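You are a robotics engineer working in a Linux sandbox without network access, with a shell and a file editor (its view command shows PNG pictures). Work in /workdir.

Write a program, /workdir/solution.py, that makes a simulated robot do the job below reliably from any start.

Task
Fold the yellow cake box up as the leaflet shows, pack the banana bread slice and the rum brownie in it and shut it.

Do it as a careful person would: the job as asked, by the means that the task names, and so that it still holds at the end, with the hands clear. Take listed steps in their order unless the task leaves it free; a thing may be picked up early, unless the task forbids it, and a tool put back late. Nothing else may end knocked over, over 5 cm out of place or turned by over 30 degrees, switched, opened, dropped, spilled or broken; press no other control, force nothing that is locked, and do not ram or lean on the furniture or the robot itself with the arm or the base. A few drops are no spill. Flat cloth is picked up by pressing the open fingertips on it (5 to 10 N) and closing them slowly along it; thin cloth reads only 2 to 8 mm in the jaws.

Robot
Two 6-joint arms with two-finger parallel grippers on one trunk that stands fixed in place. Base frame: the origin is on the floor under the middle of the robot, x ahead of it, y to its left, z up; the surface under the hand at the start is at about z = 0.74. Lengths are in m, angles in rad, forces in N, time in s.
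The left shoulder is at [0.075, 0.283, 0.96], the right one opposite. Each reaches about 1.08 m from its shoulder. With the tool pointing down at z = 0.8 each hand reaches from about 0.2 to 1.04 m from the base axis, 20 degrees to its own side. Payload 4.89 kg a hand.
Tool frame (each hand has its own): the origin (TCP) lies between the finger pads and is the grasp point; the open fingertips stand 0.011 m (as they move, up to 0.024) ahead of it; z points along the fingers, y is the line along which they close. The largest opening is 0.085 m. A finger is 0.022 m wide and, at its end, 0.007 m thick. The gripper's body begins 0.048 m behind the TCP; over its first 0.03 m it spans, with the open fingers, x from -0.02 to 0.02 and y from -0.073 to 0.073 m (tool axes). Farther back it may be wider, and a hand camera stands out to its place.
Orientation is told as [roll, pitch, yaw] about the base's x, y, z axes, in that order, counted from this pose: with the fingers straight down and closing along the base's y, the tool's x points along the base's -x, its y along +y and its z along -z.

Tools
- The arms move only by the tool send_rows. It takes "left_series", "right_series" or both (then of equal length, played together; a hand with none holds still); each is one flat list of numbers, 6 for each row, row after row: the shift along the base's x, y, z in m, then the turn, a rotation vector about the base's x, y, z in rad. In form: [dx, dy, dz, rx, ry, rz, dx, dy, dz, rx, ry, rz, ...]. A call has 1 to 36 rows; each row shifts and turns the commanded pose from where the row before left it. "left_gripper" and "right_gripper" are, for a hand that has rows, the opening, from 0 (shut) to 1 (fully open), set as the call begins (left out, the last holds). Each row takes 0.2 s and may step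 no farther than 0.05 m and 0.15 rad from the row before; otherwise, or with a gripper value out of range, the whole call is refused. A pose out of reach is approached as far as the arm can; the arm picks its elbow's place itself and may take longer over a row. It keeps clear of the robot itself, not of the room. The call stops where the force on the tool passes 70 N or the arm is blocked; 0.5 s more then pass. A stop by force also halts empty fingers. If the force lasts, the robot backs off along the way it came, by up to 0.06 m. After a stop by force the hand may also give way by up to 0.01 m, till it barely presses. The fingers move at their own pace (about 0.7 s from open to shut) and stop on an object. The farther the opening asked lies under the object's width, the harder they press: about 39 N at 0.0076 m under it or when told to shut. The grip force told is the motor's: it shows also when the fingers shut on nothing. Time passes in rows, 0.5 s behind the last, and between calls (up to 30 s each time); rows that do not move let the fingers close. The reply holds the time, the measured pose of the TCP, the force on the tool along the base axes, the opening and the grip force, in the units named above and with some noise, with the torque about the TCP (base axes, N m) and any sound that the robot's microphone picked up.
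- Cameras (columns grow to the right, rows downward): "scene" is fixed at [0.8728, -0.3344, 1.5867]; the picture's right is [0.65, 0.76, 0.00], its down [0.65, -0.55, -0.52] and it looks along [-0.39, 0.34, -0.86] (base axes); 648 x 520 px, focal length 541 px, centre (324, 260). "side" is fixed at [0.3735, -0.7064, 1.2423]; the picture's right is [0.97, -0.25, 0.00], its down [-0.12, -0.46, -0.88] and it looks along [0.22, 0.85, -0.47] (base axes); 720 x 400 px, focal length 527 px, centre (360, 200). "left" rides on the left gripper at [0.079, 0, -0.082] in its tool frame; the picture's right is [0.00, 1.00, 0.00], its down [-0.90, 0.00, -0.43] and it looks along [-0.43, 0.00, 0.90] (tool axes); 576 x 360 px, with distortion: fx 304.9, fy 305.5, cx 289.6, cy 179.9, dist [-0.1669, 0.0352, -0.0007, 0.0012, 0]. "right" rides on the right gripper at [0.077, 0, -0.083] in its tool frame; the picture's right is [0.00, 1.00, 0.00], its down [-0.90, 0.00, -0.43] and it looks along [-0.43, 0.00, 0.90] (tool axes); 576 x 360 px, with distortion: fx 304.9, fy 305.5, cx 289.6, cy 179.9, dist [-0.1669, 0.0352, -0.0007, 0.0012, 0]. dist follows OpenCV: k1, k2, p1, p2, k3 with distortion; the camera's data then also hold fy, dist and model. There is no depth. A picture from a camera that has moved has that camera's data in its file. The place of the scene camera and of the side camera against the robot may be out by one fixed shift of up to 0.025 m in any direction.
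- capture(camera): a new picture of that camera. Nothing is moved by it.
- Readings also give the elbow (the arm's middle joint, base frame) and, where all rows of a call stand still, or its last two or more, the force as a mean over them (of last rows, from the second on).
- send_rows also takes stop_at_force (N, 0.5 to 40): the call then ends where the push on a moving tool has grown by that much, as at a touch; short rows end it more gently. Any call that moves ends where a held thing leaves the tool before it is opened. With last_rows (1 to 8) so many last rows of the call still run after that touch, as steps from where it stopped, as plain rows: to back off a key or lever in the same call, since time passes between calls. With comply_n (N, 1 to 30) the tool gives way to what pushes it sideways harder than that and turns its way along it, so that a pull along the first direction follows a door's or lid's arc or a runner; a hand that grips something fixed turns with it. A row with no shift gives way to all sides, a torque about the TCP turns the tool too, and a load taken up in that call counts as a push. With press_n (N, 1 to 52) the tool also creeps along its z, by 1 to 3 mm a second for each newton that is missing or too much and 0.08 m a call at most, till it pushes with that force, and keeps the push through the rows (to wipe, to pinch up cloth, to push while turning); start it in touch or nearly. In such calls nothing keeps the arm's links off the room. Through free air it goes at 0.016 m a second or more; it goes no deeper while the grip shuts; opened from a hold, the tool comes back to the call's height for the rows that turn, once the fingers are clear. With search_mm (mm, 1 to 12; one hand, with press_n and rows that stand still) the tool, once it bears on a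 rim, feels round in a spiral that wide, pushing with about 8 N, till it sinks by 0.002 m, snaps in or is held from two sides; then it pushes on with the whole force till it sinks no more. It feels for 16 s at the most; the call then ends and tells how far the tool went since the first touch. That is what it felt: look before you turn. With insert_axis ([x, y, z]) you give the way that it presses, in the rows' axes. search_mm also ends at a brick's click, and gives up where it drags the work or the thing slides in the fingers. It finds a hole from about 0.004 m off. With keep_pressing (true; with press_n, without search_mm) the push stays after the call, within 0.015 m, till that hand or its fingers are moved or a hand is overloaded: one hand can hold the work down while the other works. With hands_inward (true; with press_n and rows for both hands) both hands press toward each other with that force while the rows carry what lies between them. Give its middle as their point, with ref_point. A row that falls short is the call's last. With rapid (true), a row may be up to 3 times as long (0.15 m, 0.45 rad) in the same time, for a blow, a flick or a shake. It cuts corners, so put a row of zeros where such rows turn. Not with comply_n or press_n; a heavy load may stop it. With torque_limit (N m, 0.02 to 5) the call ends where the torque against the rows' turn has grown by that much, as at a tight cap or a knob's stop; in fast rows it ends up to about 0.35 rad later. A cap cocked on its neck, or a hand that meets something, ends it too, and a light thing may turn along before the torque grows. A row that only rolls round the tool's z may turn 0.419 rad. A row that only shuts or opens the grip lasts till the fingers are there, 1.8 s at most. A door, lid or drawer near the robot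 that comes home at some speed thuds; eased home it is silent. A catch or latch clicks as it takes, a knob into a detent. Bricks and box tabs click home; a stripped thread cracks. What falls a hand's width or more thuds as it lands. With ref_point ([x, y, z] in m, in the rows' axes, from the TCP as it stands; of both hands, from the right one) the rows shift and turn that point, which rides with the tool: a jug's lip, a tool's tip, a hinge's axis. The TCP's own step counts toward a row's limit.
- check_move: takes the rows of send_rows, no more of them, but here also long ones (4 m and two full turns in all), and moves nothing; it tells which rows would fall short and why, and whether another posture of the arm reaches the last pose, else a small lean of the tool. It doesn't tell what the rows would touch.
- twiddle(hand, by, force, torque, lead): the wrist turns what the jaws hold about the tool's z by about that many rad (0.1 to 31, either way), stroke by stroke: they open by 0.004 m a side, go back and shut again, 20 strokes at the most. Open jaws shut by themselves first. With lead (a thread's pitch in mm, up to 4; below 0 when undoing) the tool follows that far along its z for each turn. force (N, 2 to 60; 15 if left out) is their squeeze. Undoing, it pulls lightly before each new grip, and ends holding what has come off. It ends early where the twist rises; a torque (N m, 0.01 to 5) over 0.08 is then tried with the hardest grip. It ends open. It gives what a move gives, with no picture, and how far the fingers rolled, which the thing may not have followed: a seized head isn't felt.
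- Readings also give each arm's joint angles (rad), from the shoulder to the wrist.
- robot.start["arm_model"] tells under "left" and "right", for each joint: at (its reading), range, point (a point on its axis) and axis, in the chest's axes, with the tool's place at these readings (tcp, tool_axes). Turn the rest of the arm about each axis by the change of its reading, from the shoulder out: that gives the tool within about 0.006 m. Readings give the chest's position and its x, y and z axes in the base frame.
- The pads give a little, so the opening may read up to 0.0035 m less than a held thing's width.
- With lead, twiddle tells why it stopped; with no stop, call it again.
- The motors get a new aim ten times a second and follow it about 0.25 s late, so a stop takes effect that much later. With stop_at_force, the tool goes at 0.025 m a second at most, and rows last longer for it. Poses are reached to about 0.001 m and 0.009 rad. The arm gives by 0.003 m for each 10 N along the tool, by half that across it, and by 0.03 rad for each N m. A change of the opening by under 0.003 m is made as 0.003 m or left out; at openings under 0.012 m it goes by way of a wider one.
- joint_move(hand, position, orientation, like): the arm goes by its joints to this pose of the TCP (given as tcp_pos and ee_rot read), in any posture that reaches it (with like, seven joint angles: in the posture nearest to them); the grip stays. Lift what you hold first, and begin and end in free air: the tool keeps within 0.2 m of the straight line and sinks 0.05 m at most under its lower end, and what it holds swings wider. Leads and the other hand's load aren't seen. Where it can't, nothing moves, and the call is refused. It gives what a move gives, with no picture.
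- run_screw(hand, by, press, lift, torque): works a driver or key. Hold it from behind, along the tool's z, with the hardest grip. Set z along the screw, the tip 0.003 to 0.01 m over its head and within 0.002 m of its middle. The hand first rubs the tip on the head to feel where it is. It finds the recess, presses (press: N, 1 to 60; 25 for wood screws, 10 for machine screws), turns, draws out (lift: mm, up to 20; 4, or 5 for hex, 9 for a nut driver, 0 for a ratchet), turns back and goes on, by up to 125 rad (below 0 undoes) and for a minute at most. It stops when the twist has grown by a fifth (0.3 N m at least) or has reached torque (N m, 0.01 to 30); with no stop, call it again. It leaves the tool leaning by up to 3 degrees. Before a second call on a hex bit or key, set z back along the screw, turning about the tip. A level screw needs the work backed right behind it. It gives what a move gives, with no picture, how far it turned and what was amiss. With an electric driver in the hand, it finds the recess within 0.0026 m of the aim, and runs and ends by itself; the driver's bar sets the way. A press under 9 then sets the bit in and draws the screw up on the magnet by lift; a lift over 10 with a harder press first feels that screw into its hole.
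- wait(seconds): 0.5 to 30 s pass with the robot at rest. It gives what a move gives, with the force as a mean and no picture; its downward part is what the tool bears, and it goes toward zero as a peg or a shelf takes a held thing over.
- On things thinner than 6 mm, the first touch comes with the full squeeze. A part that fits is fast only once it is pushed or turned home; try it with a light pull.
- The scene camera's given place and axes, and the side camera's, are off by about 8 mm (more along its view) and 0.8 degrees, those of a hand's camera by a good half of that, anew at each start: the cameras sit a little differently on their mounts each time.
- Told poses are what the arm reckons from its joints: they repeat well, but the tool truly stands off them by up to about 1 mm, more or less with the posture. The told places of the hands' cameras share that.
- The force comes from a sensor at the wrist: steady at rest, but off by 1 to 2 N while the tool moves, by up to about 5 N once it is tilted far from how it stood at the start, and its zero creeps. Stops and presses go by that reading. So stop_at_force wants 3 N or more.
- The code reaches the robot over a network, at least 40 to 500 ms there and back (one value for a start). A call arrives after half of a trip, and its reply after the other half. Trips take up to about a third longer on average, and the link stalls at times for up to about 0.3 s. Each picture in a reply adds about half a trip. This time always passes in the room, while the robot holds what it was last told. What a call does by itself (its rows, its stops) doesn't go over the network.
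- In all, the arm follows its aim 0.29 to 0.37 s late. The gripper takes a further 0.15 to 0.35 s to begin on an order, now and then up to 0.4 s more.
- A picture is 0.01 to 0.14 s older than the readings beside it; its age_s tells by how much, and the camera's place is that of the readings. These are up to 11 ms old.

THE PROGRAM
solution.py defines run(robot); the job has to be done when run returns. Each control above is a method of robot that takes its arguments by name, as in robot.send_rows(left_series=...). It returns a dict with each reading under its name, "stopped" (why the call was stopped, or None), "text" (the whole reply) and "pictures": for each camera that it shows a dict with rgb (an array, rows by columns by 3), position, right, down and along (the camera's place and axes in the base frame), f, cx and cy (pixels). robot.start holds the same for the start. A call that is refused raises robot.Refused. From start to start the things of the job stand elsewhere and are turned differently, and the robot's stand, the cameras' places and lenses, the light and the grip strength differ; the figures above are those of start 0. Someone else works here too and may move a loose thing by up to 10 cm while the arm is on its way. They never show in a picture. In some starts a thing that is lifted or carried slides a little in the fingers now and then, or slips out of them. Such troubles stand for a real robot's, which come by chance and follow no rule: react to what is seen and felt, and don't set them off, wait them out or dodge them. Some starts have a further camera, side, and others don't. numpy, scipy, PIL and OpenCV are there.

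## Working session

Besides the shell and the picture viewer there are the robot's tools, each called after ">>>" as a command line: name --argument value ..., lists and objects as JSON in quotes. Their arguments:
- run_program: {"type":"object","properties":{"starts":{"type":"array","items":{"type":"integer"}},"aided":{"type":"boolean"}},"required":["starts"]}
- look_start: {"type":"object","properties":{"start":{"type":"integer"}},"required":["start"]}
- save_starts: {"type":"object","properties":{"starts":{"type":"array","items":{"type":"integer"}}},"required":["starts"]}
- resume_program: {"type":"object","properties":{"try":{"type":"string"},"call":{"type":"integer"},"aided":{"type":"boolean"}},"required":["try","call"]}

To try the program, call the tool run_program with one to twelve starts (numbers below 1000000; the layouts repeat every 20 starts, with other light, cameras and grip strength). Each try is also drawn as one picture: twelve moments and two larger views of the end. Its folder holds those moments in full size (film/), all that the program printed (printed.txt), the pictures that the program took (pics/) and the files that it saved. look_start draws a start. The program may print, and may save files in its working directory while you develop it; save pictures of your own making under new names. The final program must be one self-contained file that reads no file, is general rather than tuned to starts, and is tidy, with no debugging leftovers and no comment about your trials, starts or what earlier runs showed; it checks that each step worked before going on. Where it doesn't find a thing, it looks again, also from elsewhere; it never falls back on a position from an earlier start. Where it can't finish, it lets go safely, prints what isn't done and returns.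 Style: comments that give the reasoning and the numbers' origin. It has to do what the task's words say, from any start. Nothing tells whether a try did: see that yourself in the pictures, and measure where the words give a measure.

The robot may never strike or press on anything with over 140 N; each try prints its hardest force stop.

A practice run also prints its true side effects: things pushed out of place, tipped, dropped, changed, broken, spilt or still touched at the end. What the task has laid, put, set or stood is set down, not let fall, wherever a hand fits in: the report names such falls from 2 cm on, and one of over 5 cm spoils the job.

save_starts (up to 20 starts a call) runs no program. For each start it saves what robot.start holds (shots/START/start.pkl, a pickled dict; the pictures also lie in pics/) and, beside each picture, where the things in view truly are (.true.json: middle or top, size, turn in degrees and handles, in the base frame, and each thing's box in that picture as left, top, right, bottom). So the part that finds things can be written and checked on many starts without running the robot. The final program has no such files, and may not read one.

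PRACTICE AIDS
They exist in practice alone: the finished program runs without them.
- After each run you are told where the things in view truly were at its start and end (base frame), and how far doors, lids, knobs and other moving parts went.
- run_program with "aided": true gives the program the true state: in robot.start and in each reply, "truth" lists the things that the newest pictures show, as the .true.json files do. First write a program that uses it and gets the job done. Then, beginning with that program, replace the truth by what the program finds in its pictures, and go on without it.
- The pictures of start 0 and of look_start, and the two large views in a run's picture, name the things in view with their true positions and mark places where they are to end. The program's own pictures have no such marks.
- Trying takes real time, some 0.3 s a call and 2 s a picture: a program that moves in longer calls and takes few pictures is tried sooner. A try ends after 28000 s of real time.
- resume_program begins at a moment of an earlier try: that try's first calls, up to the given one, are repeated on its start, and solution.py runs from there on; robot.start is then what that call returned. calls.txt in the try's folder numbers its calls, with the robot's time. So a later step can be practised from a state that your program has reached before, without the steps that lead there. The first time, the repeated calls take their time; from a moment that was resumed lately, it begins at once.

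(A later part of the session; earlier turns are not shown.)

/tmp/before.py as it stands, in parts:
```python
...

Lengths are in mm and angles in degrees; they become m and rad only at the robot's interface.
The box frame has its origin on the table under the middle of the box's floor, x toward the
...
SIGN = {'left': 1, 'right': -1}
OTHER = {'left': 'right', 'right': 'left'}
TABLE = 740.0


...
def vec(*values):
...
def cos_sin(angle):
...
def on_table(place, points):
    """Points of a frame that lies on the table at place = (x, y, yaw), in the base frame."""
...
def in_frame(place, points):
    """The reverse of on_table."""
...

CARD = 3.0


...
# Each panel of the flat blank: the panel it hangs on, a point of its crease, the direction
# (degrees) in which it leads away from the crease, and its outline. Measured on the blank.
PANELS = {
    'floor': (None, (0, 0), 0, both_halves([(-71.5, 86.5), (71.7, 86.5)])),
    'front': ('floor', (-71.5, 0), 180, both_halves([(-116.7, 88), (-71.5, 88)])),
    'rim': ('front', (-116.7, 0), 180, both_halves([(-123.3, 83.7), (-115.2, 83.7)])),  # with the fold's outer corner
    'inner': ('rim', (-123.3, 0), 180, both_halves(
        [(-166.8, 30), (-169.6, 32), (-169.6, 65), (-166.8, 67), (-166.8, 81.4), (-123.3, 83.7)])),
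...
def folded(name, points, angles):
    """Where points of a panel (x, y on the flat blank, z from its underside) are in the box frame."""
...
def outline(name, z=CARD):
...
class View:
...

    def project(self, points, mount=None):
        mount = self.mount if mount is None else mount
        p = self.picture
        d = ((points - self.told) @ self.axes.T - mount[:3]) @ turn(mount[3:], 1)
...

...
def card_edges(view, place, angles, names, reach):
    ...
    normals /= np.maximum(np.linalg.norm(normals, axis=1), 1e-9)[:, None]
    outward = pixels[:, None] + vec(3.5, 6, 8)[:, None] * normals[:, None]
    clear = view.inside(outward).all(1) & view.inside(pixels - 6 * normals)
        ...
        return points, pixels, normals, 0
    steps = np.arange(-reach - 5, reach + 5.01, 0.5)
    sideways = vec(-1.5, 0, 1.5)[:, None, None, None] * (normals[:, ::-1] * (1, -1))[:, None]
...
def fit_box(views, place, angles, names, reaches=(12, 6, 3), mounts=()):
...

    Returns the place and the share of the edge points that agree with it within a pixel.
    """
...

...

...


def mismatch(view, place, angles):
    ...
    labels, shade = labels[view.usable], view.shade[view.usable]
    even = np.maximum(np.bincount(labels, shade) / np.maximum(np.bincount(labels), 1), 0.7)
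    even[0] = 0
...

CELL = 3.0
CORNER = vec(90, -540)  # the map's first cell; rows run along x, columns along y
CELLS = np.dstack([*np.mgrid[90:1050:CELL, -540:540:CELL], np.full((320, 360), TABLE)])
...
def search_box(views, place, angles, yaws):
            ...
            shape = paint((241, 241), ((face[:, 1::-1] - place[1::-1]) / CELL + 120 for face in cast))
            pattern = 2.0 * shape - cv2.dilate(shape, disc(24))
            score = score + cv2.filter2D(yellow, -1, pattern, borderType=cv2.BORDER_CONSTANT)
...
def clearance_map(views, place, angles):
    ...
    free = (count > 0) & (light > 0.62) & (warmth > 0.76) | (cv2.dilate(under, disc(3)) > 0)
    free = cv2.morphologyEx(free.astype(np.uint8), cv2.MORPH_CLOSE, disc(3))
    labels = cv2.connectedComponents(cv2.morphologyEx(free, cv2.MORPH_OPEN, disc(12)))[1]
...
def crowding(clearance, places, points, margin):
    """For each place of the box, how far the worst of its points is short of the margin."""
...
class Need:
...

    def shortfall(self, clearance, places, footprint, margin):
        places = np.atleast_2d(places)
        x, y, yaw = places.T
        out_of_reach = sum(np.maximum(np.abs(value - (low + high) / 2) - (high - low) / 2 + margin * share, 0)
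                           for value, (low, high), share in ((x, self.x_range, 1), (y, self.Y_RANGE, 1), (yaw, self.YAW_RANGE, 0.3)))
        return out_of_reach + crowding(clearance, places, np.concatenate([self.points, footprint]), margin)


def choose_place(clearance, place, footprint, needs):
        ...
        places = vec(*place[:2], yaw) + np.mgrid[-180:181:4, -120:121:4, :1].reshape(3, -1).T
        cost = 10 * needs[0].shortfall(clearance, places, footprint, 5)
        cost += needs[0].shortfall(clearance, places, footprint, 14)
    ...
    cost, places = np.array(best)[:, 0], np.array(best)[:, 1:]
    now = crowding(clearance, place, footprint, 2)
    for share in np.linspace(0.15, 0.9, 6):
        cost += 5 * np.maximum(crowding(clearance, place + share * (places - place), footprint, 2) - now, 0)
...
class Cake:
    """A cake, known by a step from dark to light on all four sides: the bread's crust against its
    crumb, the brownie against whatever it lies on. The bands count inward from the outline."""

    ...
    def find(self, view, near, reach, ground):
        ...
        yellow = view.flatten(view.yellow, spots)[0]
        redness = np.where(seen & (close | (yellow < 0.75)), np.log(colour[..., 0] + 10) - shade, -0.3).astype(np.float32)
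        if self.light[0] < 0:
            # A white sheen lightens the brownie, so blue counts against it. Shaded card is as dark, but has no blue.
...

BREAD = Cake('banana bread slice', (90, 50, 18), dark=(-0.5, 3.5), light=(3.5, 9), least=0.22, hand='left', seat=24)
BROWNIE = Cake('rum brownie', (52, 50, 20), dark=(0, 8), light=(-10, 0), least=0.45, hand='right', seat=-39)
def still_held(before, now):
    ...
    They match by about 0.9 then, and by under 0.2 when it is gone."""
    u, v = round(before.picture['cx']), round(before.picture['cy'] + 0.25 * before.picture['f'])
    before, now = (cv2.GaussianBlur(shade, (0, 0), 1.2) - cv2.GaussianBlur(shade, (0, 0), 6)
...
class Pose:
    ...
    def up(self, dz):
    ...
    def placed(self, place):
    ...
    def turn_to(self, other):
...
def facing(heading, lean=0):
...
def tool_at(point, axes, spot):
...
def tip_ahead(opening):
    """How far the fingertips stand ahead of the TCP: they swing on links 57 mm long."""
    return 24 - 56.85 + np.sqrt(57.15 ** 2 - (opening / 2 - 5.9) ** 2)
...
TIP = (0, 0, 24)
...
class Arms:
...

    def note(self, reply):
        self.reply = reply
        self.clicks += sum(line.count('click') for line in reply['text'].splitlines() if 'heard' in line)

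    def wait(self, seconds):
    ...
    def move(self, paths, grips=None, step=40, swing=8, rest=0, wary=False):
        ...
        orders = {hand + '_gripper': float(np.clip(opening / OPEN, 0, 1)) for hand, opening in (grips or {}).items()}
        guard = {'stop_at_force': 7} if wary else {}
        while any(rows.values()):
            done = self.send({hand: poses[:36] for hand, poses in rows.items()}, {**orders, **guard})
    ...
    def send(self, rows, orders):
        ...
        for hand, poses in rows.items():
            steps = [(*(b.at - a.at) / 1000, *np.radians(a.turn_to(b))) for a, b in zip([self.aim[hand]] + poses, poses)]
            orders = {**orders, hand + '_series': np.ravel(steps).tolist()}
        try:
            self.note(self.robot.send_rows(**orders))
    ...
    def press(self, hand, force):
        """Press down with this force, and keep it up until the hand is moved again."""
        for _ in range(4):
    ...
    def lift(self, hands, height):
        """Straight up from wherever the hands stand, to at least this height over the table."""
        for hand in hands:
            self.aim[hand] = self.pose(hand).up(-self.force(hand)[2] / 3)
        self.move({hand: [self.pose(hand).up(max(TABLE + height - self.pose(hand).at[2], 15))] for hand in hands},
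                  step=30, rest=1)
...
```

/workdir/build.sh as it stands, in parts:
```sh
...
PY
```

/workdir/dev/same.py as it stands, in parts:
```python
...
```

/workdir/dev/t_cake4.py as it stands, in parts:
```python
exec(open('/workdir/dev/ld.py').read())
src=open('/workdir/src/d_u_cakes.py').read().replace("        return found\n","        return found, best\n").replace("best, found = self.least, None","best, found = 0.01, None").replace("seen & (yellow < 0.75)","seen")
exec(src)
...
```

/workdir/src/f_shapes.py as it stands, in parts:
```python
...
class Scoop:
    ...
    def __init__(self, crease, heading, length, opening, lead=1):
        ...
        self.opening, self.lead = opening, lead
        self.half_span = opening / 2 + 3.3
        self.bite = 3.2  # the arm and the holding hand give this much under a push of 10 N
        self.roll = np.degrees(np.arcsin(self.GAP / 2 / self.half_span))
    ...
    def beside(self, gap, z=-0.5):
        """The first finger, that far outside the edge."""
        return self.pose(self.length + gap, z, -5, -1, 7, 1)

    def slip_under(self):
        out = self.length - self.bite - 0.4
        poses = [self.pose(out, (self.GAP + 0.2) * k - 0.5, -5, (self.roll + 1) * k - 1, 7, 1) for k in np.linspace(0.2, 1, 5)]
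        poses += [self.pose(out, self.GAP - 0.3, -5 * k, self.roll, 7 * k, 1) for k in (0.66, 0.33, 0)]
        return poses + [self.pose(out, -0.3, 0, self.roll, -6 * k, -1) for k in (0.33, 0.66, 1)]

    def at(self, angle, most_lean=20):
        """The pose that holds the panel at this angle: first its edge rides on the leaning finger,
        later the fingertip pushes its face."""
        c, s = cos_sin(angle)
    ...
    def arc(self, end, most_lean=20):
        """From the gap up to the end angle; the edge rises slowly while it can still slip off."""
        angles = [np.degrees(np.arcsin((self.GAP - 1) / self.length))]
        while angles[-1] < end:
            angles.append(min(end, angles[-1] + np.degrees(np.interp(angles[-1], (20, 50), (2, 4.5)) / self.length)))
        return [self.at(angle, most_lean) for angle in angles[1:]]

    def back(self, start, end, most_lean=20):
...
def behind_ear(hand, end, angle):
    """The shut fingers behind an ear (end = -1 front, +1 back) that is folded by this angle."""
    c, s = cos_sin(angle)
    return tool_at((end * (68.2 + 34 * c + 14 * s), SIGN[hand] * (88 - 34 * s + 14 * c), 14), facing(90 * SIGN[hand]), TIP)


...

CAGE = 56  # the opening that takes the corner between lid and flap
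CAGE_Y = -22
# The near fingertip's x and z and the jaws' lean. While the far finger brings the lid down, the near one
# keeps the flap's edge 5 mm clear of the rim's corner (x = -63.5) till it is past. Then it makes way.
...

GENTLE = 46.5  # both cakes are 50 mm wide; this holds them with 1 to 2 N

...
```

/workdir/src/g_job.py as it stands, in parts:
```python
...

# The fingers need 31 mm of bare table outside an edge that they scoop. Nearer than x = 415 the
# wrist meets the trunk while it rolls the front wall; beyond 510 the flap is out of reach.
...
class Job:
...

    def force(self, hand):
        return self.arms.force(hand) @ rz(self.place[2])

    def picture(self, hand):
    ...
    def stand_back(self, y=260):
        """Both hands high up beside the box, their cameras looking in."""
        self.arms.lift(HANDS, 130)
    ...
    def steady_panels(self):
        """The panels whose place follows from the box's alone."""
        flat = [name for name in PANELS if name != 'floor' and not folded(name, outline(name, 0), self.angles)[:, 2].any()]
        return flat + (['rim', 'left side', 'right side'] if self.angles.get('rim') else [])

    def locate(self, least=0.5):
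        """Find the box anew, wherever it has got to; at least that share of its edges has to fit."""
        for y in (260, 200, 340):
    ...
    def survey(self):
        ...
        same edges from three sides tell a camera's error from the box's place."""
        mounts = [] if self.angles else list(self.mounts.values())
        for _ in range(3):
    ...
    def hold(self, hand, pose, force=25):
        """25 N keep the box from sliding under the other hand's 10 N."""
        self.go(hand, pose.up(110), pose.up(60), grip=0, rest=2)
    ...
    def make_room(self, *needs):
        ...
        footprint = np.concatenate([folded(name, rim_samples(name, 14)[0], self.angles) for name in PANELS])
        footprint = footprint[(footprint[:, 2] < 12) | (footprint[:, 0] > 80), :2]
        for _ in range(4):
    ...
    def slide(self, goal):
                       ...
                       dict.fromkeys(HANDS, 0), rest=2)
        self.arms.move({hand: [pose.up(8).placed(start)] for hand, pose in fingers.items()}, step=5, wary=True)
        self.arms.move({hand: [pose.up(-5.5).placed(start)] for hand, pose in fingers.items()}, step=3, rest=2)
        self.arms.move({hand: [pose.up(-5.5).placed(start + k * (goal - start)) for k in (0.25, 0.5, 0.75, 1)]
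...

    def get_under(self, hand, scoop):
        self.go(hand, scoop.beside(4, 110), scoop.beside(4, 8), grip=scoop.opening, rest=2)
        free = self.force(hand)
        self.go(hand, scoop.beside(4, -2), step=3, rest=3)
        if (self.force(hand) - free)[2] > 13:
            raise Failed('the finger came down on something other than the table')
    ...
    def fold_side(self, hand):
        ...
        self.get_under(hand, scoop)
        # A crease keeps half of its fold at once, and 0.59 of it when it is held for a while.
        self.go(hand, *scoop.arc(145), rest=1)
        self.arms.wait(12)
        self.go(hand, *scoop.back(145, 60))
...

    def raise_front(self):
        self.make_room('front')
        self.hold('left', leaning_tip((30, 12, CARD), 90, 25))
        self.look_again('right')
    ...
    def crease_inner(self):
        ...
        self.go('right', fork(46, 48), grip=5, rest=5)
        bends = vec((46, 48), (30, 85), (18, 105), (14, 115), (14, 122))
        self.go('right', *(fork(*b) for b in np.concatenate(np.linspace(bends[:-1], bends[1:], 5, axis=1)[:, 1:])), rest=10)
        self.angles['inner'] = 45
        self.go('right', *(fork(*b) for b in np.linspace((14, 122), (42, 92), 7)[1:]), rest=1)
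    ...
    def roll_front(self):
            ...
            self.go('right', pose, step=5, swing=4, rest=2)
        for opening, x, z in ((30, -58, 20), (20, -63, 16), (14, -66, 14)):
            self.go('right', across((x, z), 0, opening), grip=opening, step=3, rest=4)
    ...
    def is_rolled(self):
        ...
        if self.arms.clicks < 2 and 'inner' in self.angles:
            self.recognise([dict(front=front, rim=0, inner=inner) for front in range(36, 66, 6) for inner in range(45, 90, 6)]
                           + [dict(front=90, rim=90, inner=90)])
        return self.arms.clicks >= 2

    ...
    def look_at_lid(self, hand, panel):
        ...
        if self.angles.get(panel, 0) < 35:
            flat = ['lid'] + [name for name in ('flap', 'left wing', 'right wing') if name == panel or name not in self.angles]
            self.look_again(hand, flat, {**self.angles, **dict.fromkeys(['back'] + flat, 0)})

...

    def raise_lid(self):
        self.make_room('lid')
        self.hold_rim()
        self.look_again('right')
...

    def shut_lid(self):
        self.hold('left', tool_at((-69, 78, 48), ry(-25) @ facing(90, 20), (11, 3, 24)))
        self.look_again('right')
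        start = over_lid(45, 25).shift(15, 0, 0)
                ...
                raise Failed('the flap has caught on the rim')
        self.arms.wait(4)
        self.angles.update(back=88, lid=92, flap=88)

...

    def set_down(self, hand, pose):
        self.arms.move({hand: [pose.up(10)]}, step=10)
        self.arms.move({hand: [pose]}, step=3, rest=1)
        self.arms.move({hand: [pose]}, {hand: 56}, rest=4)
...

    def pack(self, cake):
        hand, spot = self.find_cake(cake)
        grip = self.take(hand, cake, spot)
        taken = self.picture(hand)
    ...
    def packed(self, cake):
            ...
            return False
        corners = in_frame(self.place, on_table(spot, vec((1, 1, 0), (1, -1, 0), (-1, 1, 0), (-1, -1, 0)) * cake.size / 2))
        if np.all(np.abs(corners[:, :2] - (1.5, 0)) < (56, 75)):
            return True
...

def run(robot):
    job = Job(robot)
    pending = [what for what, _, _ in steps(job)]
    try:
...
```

```bash
cd /workdir && python3 - <<'PY'
def edit(p, pairs):
    s=open(p).read()
    for a,b in pairs:
        assert s.count(a)==1,(p,a,s.count(a)); s=s.replace(a,b)
    open(p,'w').write(s.strip('\n')+'\n')

edit('src/a_base.py',[
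('''Lengths are in mm and angles''','''The leaflet's order is: sides, ears, front wall, its roll into the slots, back wall, flap and
wings, cakes, lid. For each fold, one hand holds the box down while the other works on a panel.
The hands' cameras find the box before each step and check the step after it. A step that
isn't done is begun anew from what they show.

Lengths are in mm and angles'''),
("TABLE = 740.0\n","TABLE = 740.0  # the told height; the fingers feel for the true one before they go under an edge\n"),
])
edit('src/b_model.py',[
("CARD = 3.0\n","CARD = 3.0  # the card's thickness\n"),
("# (degrees) in which it leads away from the crease, and its outline. Measured on the blank.",
 "# (degrees) in which it leads away from the crease, and its outline, as measured on the blank.\n# The front wall, the rim and the inner wall are the three strips of the roll."),
])
edit('src/c_view.py',[
('''    def project(self, points, mount=None):
''','''    def project(self, points, mount=None):
        """The pixels of points of the room, by OpenCV's lens model."""
'''),
('''    outward = pixels[:, None]''','''    # Only edges count that have 8 pixels of something else outside them.
    outward = pixels[:, None]'''),
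('''    steps = np.arange(-reach - 5''','''    # Three lines across each edge, in half pixels. The edge is near the steepest drop in yellow.
    steps = np.arange(-reach - 5'''),
('''    Returns the place and the share''','''    Each round looks for the edges within fewer pixels, and lets stray ones count for less.
    Returns the place and the share'''),
('''    even = np.maximum(''','''    # Card in the deepest shadow still reads 0.7, so a panel cannot explain bare table.
    even = np.maximum('''),
])
edit('src/d_table.py',[
("CELL = 3.0\n","CELL = 3.0  # a map cell, about two pixels of a camera 390 mm up\n"),
('''            pattern = 2.0 * shape''','''            # Yellow counts for the box inside its shape, and against it in a band round it.
            pattern = 2.0 * shape'''),
('''    free = cv2.morphologyEx(free.astype''','''    # Specks of grain are dropped, and so is whatever looks like wood but doesn't join the box's table.
    free = cv2.morphologyEx(free.astype'''),
('''    def shortfall(self, clearance, places, footprint, margin):
        places = np.atleast_2d(places)
        x, y, yaw = places.T
        out_of_reach = sum(np.maximum(np.abs(value - (low + high) / 2) - (high - low) / 2 + margin * share, 0)
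                           for value, (low, high), share in ((x, self.x_range, 1), (y, self.Y_RANGE, 1), (yaw, self.YAW_RANGE, 0.3)))
''','''    def shortfall(self, clearance, places, footprint, margin):
        """For each place of the box, by how much it misses the need and a margin. A degree is 3 mm at the lid."""
        places = np.atleast_2d(places)
        ranges = zip(places.T, (self.x_range, self.Y_RANGE, self.YAW_RANGE), (margin, margin, 0.3 * margin))
        out_of_reach = sum(np.maximum(np.abs(value - (low + high) / 2) - (high - low) / 2 + spare, 0)
                           for value, (low, high), spare in ranges)
'''),
('''        cost = 10 * needs[0]''','''        # A slide misses its goal by up to 5 mm, so that margin weighs most; 14 mm are merely welcome.
        cost = 10 * needs[0]'''),
('''    now = crowding(clearance, place, footprint, 2)
''','''    # Of the best goals, those lose whose way there would sweep the blank into something.
    now = crowding(clearance, place, footprint, 2)
'''),
])
edit('src/d_u_cakes.py',[
('''crumb, the brownie against whatever it lies on. The bands count inward from the outline."""''',
 '''crumb, the brownie against whatever it lies on. The bands count inward from the outline; least
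    is the smallest mean step, in the logarithm of the light, that passes for the cake."""'''),
('''        redness = np.where(seen & (close | (yellow < 0.75)), np.log(colour[..., 0] + 10) - shade, -0.3).astype(np.float32)
''','''        eligible = seen & (close | (yellow < 0.75))  # from afar, the box's shaded walls must not pass for cake
        redness = np.where(eligible, np.log(colour[..., 0] + 10) - shade, -0.3).astype(np.float32)
'''),
('''BREAD = Cake(''','''# Side by side in the tray, the cakes leave room for a finger between them and for the wings beside them.
BREAD = Cake('''),
('''    u, v = round(before''','''    # By the camera's mount, the fingertips show a quarter of the focal length below the picture's middle.
    u, v = round(before'''),
])
edit('src/e_arms.py',[
('''    """How far the fingertips stand ahead of the TCP: they swing on links 57 mm long."""''',
 '''    """How far the fingertips stand ahead of the TCP: 24 mm when shut, 11 when open, on links 57 mm long."""'''),
('''    def force(self, hand):
        return''','''    def force(self, hand):
        """The steadier mean, where the call ended at rest."""
        return'''),
('''    def note(self, reply):
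''','''    def note(self, reply):
        """Keep the readings, and count the clicks that the microphone heard."""
'''),
('''        guard = {'stop_at_force': 7} if wary else {}
''','''        guard = {'stop_at_force': 7} if wary else {}  # clear of the sensor's error while the tool moves
'''),
('''            steps = [(*(b.at - a.at) / 1000, *np.radians(a.turn_to(b))) for a, b in zip([self.aim[hand]] + poses, poses)]
            orders = {**orders, hand + '_series': np.ravel(steps).tolist()}
''','''            series = [(*(b.at - a.at) / 1000, *np.radians(a.turn_to(b)))
                      for a, b in zip([self.aim[hand]] + poses, poses)]
            orders = {**orders, hand + '_series': np.ravel(series).tolist()}
'''),
('''        """Press down with this force, and keep it up until the hand is moved again."""''',
 '''        """Press down with this force, and keep it up until the hand is moved again. The push builds
        up over seven still rows, or over several times that where the card gives."""'''),
('''        for hand in hands:
            self.aim[hand] = self.pose(hand).up(-self''','''        for hand in hands:
            # A hand that presses is aimed lower than it stands, by the arm's give.
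            self.aim[hand] = self.pose(hand).up(-self'''),
])
edit('src/f_shapes.py',[
('''        self.half_span = opening / 2 + 3.3
''','''        self.half_span = opening / 2 + 3.3  # to the middle of a fingertip
'''),
('''        """The first finger, that far outside the edge."""''',
 '''        """The first finger, that far outside the edge. Turned by 7 degrees, it meets the edge before
        the second does; leaning by 5, it meets it with its very end."""'''),
('''    def slip_under(self):
        out = self.length - self.bite - 0.4
        poses = [self.pose(out, (self.GAP + 0.2) * k - 0.5, -5, (self.roll + 1) * k - 1, 7, 1) for k in np.linspace(0.2, 1, 5)]
''','''    def slip_under(self):
        """The first finger rises with the edge, the hand squares up, and the second finger swings in below."""
        out = self.length - self.bite - 0.4
        poses = [self.pose(out, (self.GAP + 0.2) * k - 0.5, -5, (self.roll + 1) * k - 1, 7, 1)
                 for k in np.linspace(0.2, 1, 5)]
'''),
('''        later the fingertip pushes its face."""''','''        later the fingertip pushes its face, 11 mm below the edge so that it cannot slip over."""'''),
('''        """From the gap up to the end angle; the edge rises slowly while it can still slip off."""''',
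 '''        """From the gap up to the end angle. The edge goes 2 mm a row while it can still slip off, later 4.5."""'''),
('''            angles.append(min(end, angles[-1] + np.degrees(np.interp(angles[-1], (20, 50), (2, 4.5)) / self.length)))
''' if False else '''        return [self.at(angle, most_lean) for angle in angles[1:]]
''','''        return [self.at(angle, most_lean) for angle in angles[1:]]
'''),
('''    """The shut fingers behind an ear (end = -1 front, +1 back) that is folded by this angle."""
    c, s = cos_sin(angle)
    return tool_at((end * (68.2 + 34 * c + 14 * s), SIGN[hand] * (88 - 34 * s + 14 * c), 14), facing(90 * SIGN[hand]), TIP)
''','''    """The shut fingers behind an ear (end = -1 front, +1 back) that is folded by this angle: 34 mm
    from its crease, and off it by half their width and the card."""
    c, s = cos_sin(angle)
    point = end * (68.2 + 34 * c + 14 * s), SIGN[hand] * (88 - 34 * s + 14 * c), 14
    return tool_at(point, facing(90 * SIGN[hand]), TIP)
'''),
('''CAGE = 56  # the opening that takes the corner between lid and flap
CAGE_Y = -22
''','''CAGE = 56  # the opening that takes the corner between the lid and its 37 mm flap
CAGE_Y = -22  # off the middle, clear of the hand that holds the tray's left corner
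'''),
('''GENTLE = 46.5  # both cakes are 50 mm wide; this holds them with 1 to 2 N''',
 '''GENTLE = 46.5  # both cakes are 50 mm wide and soft; this holds them with 1 to 2 N, far under a dent's 7 N'''),
])
edit('src/g_job.py',[
('''# The fingers need 31 mm''','''# The fingers need 31 mm'''),
('''        """Both hands high up beside the box, their cameras looking in."""''',
 '''        """Both hands high up beside the box, their cameras looking in. From 390 mm each sees the whole blank."""'''),
('''        flat = [name for name in PANELS if name != 'floor' and not folded(name, outline(name, 0), self.angles)[:, 2].any()]
''','''        flat = [name for name in PANELS
                if name != 'floor' and not folded(name, outline(name, 0), self.angles)[:, 2].any()]
'''),
('''        """Find the box anew, wherever it has got to; at least that share of its edges has to fit."""''',
 '''        """Find the box anew, wherever it has got to, from other viewpoints if need be. At least that
        share of its edges has to fit: at the right place 0.65 or more do, at a wrong one under 0.35."""'''),
('''        mounts = [] if self.angles else''','''        # Till the mounts are set right, the two cameras disagree by some pixels and fewer edges fit.
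        mounts = [] if self.angles else'''),
('''        """25 N keep the box from sliding under the other hand's 10 N."""''',
 '''        """Set the shut fingers on the box and press. At a friction of 0.45, 25 N keep it from sliding
        under the other hand's 10 N."""'''),
('''        footprint = footprint[(footprint''','''        # What could meet a board or a cake: all that lies low, and the lid, which is laid down again.
        footprint = footprint[(footprint'''),
('''        self.arms.move({hand: [pose.up(8).placed''','''        self.arms.move({hand: [pose.up(8).placed'''),
('''        self.arms.move({hand: [pose.up(-5.5).placed(start)]''','''        # Aimed 5.5 mm into the card, an arm presses with about 17 N.
        self.arms.move({hand: [pose.up(-5.5).placed(start)]'''),
('''    def get_under(self, hand, scoop):
''','''    def get_under(self, hand, scoop):
        """Feel for the table beside the edge, push against the edge with 10 N, and slip under it."""
'''),
('''        if (self.force(hand) - free)[2] > 13:''','''        # 2 mm into the table make 7 N; on the card, 3 mm higher, it would be 17.
        if (self.force(hand) - free)[2] > 13:'''),
('''        # A crease keeps half of its fold at once, and 0.59 of it when it is held for a while.
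''','''        # A crease keeps half of its fold at once, and 0.59 of it when it is held for a while.
        # At 145 degrees the ears meet the floor.
'''),
('''    def raise_front(self):
''','''    def raise_front(self):
        """Scoop the whole roll at its far edge and raise it till the ears stop it."""
'''),
('''        bends = vec((46, 48), (30, 85), (18, 105), (14, 115), (14, 122))
        self.go('right', *(fork(*b) for b in np.concatenate(np.linspace(bends[:-1], bends[1:], 5, axis=1)[:, 1:])), rest=10)
''','''        # The front wall is pushed down meanwhile, so that the wrist stays clear of the holding hand.
        corners = vec((46, 48), (30, 85), (18, 105), (14, 115), (14, 122))
        bends = np.concatenate(np.linspace(corners[:-1], corners[1:], 5, axis=1)[:, 1:])
        self.go('right', *(fork(*b) for b in bends), rest=10)
'''),
('''        for opening, x, z in ((30''','''        # The jaws pinch the two walls together; round a finished roll they read about 16 mm.
        for opening, x, z in ((30'''),
('''            self.recognise([dict(front=front, rim=0, inner=inner) for front in range(36, 66, 6) for inner in range(45, 90, 6)]
                           + [dict(front=90, rim=90, inner=90)])
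''','''            sprung = [dict(front=front, rim=0, inner=inner) for front in range(36, 66, 6) for inner in range(45, 90, 6)]
            self.recognise(sprung + [dict(front=90, rim=90, inner=90)])
'''),
('''            flat = ['lid'] + [name for name in ('flap', 'left wing', 'right wing') if name == panel or name not in self.angles]
''','''            flat = [name for name in ('lid', 'flap', 'left wing', 'right wing')
                    if name in ('lid', panel) or name not in self.angles]
'''),
('''    def raise_lid(self):
''','''    def raise_lid(self):
        """Stand the back wall up and break the lid's crease. Let go, the lid stays half open, clear of the tray."""
'''),
('''    def shut_lid(self):
''','''    def shut_lid(self):
        """Bring the lid over between the open jaws, and tuck its flap in behind the rim."""
'''),
('''        self.arms.wait(4)
''','''        self.arms.wait(4)  # held for a while, the creases keep more of their fold
'''),
('''    def set_down(self, hand, pose):
''','''    def set_down(self, hand, pose):
        """The jaws open only to 56 mm, which keeps them off the tray's walls and the other cake."""
'''),
('''    def pack(self, cake):
''','''    def pack(self, cake):
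        """Carry the cake into the tray. If the box has gone meanwhile, the cake is put back."""
'''),
('''        corners = in_frame(self.place, on_table(spot, vec((1, 1, 0), (1, -1, 0), (-1, 1, 0), (-1, -1, 0)) * cake.size / 2))
''','''        corners = vec((1, 1, 0), (1, -1, 0), (-1, 1, 0), (-1, -1, 0)) * cake.size / 2
        corners = in_frame(self.place, on_table(spot, corners))
'''),
('''def run(robot):
''','''def run(robot):
    """Do the steps in their order, each one checked before the next."""
'''),
])
PY
./build.sh final && python3 dev/same.py /tmp/before.py solution.py | cut -c1-170; awk 'length>120{print FNR": "length}' solution.py; grep -nE "start|trial|run [0-9]|observed|earlier" solution.py | grep -E "#|\"\"\"" ; python3 - <<'PY'
import ast,re
src=open('/workdir/solution.py').read(); t=ast.parse(src)
names=[n.name for n in ast.walk(t) if isinstance(n,(ast.FunctionDef,ast.ClassDef))]+[x.id for n in t.body if isinstance(n,ast.Assign) for x in n.targets if isinstance(x,ast.Name)]
print('unused:',[n for n in set(names) if len(re.findall(r'\b'+n+r'\b',src))<2])
PY
```

```text
1339 lines
--- 
+++ 
@@ -266,2 +266,2 @@
-        x, y, yaw = places.T
-        out_of_reach = sum((np.maximum(np.abs(value - (low + high) / 2) - (high - low) / 2 + margin * share, 0) for value, (low, high), share in ((x, self.x_range, 1), (
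+        ranges = zip(places.T, (self.x_range, self.Y_RANGE, self.YAW_RANGE), (margin, margin, 0.3 * margin))
+        out_of_reach = sum((np.maximum(np.abs(value - (low + high) / 2) - (high - low) / 2 + spare, 0) for value, (low, high), spare in ranges))
@@ -318 +318,2 @@
-        redness = np.where(seen & (close | (yellow < 0.75)), np.log(colour[..., 0] + 10) - shade, -0.3).astype(np.float32)
+        eligible = seen & (close | (yellow < 0.75))
+        redness = np.where(eligible, np.log(colour[..., 0] + 10) - shade, -0.3).astype(np.float32)
@@ -442,2 +443,2 @@
-            steps = [(*(b.at - a.at) / 1000, *np.radians(a.turn_to(b))) for a, b in zip([self.aim[hand]] + poses, poses)]
-            orders = {**orders, hand + '_series': np.ravel(steps).tolist()}
+            series = [(*(b.at - a.at) / 1000, *np.radians(a.turn_to(b))) for a, b in zip([self.aim[hand]] + poses, poses)]
+            orders = {**orders, hand + '_series': np.ravel(series).tolist()}
@@ -522 +523,2 @@
-    return tool_at((end * (68.2 + 34 * c + 14 * s), SIGN[hand] * (88 - 34 * s + 14 * c), 14), facing(90 * SIGN[hand]), TIP)
+    point = (end * (68.2 + 34 * c + 14 * s), SIGN[hand] * (88 - 34 * s + 14 * c), 14)
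+    return tool_at(point, facing(90 * SIGN[hand]), TIP)
@@ -764,2 +766,3 @@
-        bends = vec((46, 48), (30, 85), (18, 105), (14, 115), (14, 122))
-        self.go('right', *(fork(*b) for b in np.concatenate(np.linspace(bends[:-1], bends[1:], 5, axis=1)[:, 1:])), rest=10)
+        corners = vec((46, 48), (30, 85), (18, 105), (14, 115), (14, 122))
+        bends = np.concatenate(np.linspace(corners[:-1], corners[1:], 5, axis=1)[:, 1:])
+        self.go('right', *(fork(*b) for b in bends), rest=10)
@@ -799 +802,2 @@
-            self.recognise([dict(front=front, rim=0, inner=inner) for front in range(36, 66, 6) for inner in range(45, 90, 6)] + [dict(front=90, rim=90, inner=90)])
+            sprung = [dict(front=front, rim=0, inner=inner) for front in range(36, 66, 6) for inner in range(45, 90, 6)]
+            self.recognise(sprung + [dict(front=90, rim=90, inner=90)])
@@ -816 +820 @@
-            flat = ['lid'] + [name for name in ('flap', 'left wing', 'right wing') if name == panel or name not in self.angles]
+            flat = [name for name in ('lid', 'flap', 'left wing', 'right wing') if name in ('lid', panel) or name not in self.angles]
@@ -969 +973,2 @@
-        corners = in_frame(self.place, on_table(spot, vec((1, 1, 0), (1, -1, 0), (-1, 1, 0), (-1, -1, 0)) * cake.size / 2))
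+        corners = vec((1, 1, 0), (1, -1, 0), (-1, 1, 0), (-1, -1, 0)) * cake.size / 2
+        corners = in_frame(self.place, on_table(spot, corners))
unused: []
```

```bash
cd /workdir && sed -i "s/# At 145 degrees the ears meet the floor\./# Much beyond 140 degrees, the ears' roots would bear on the walls beside them./" src/g_job.py && ./build.sh final && grep -c "DEV ONLY" solution.py; cp solution.py final_v1.py
```

```text
1339 lines
0
```

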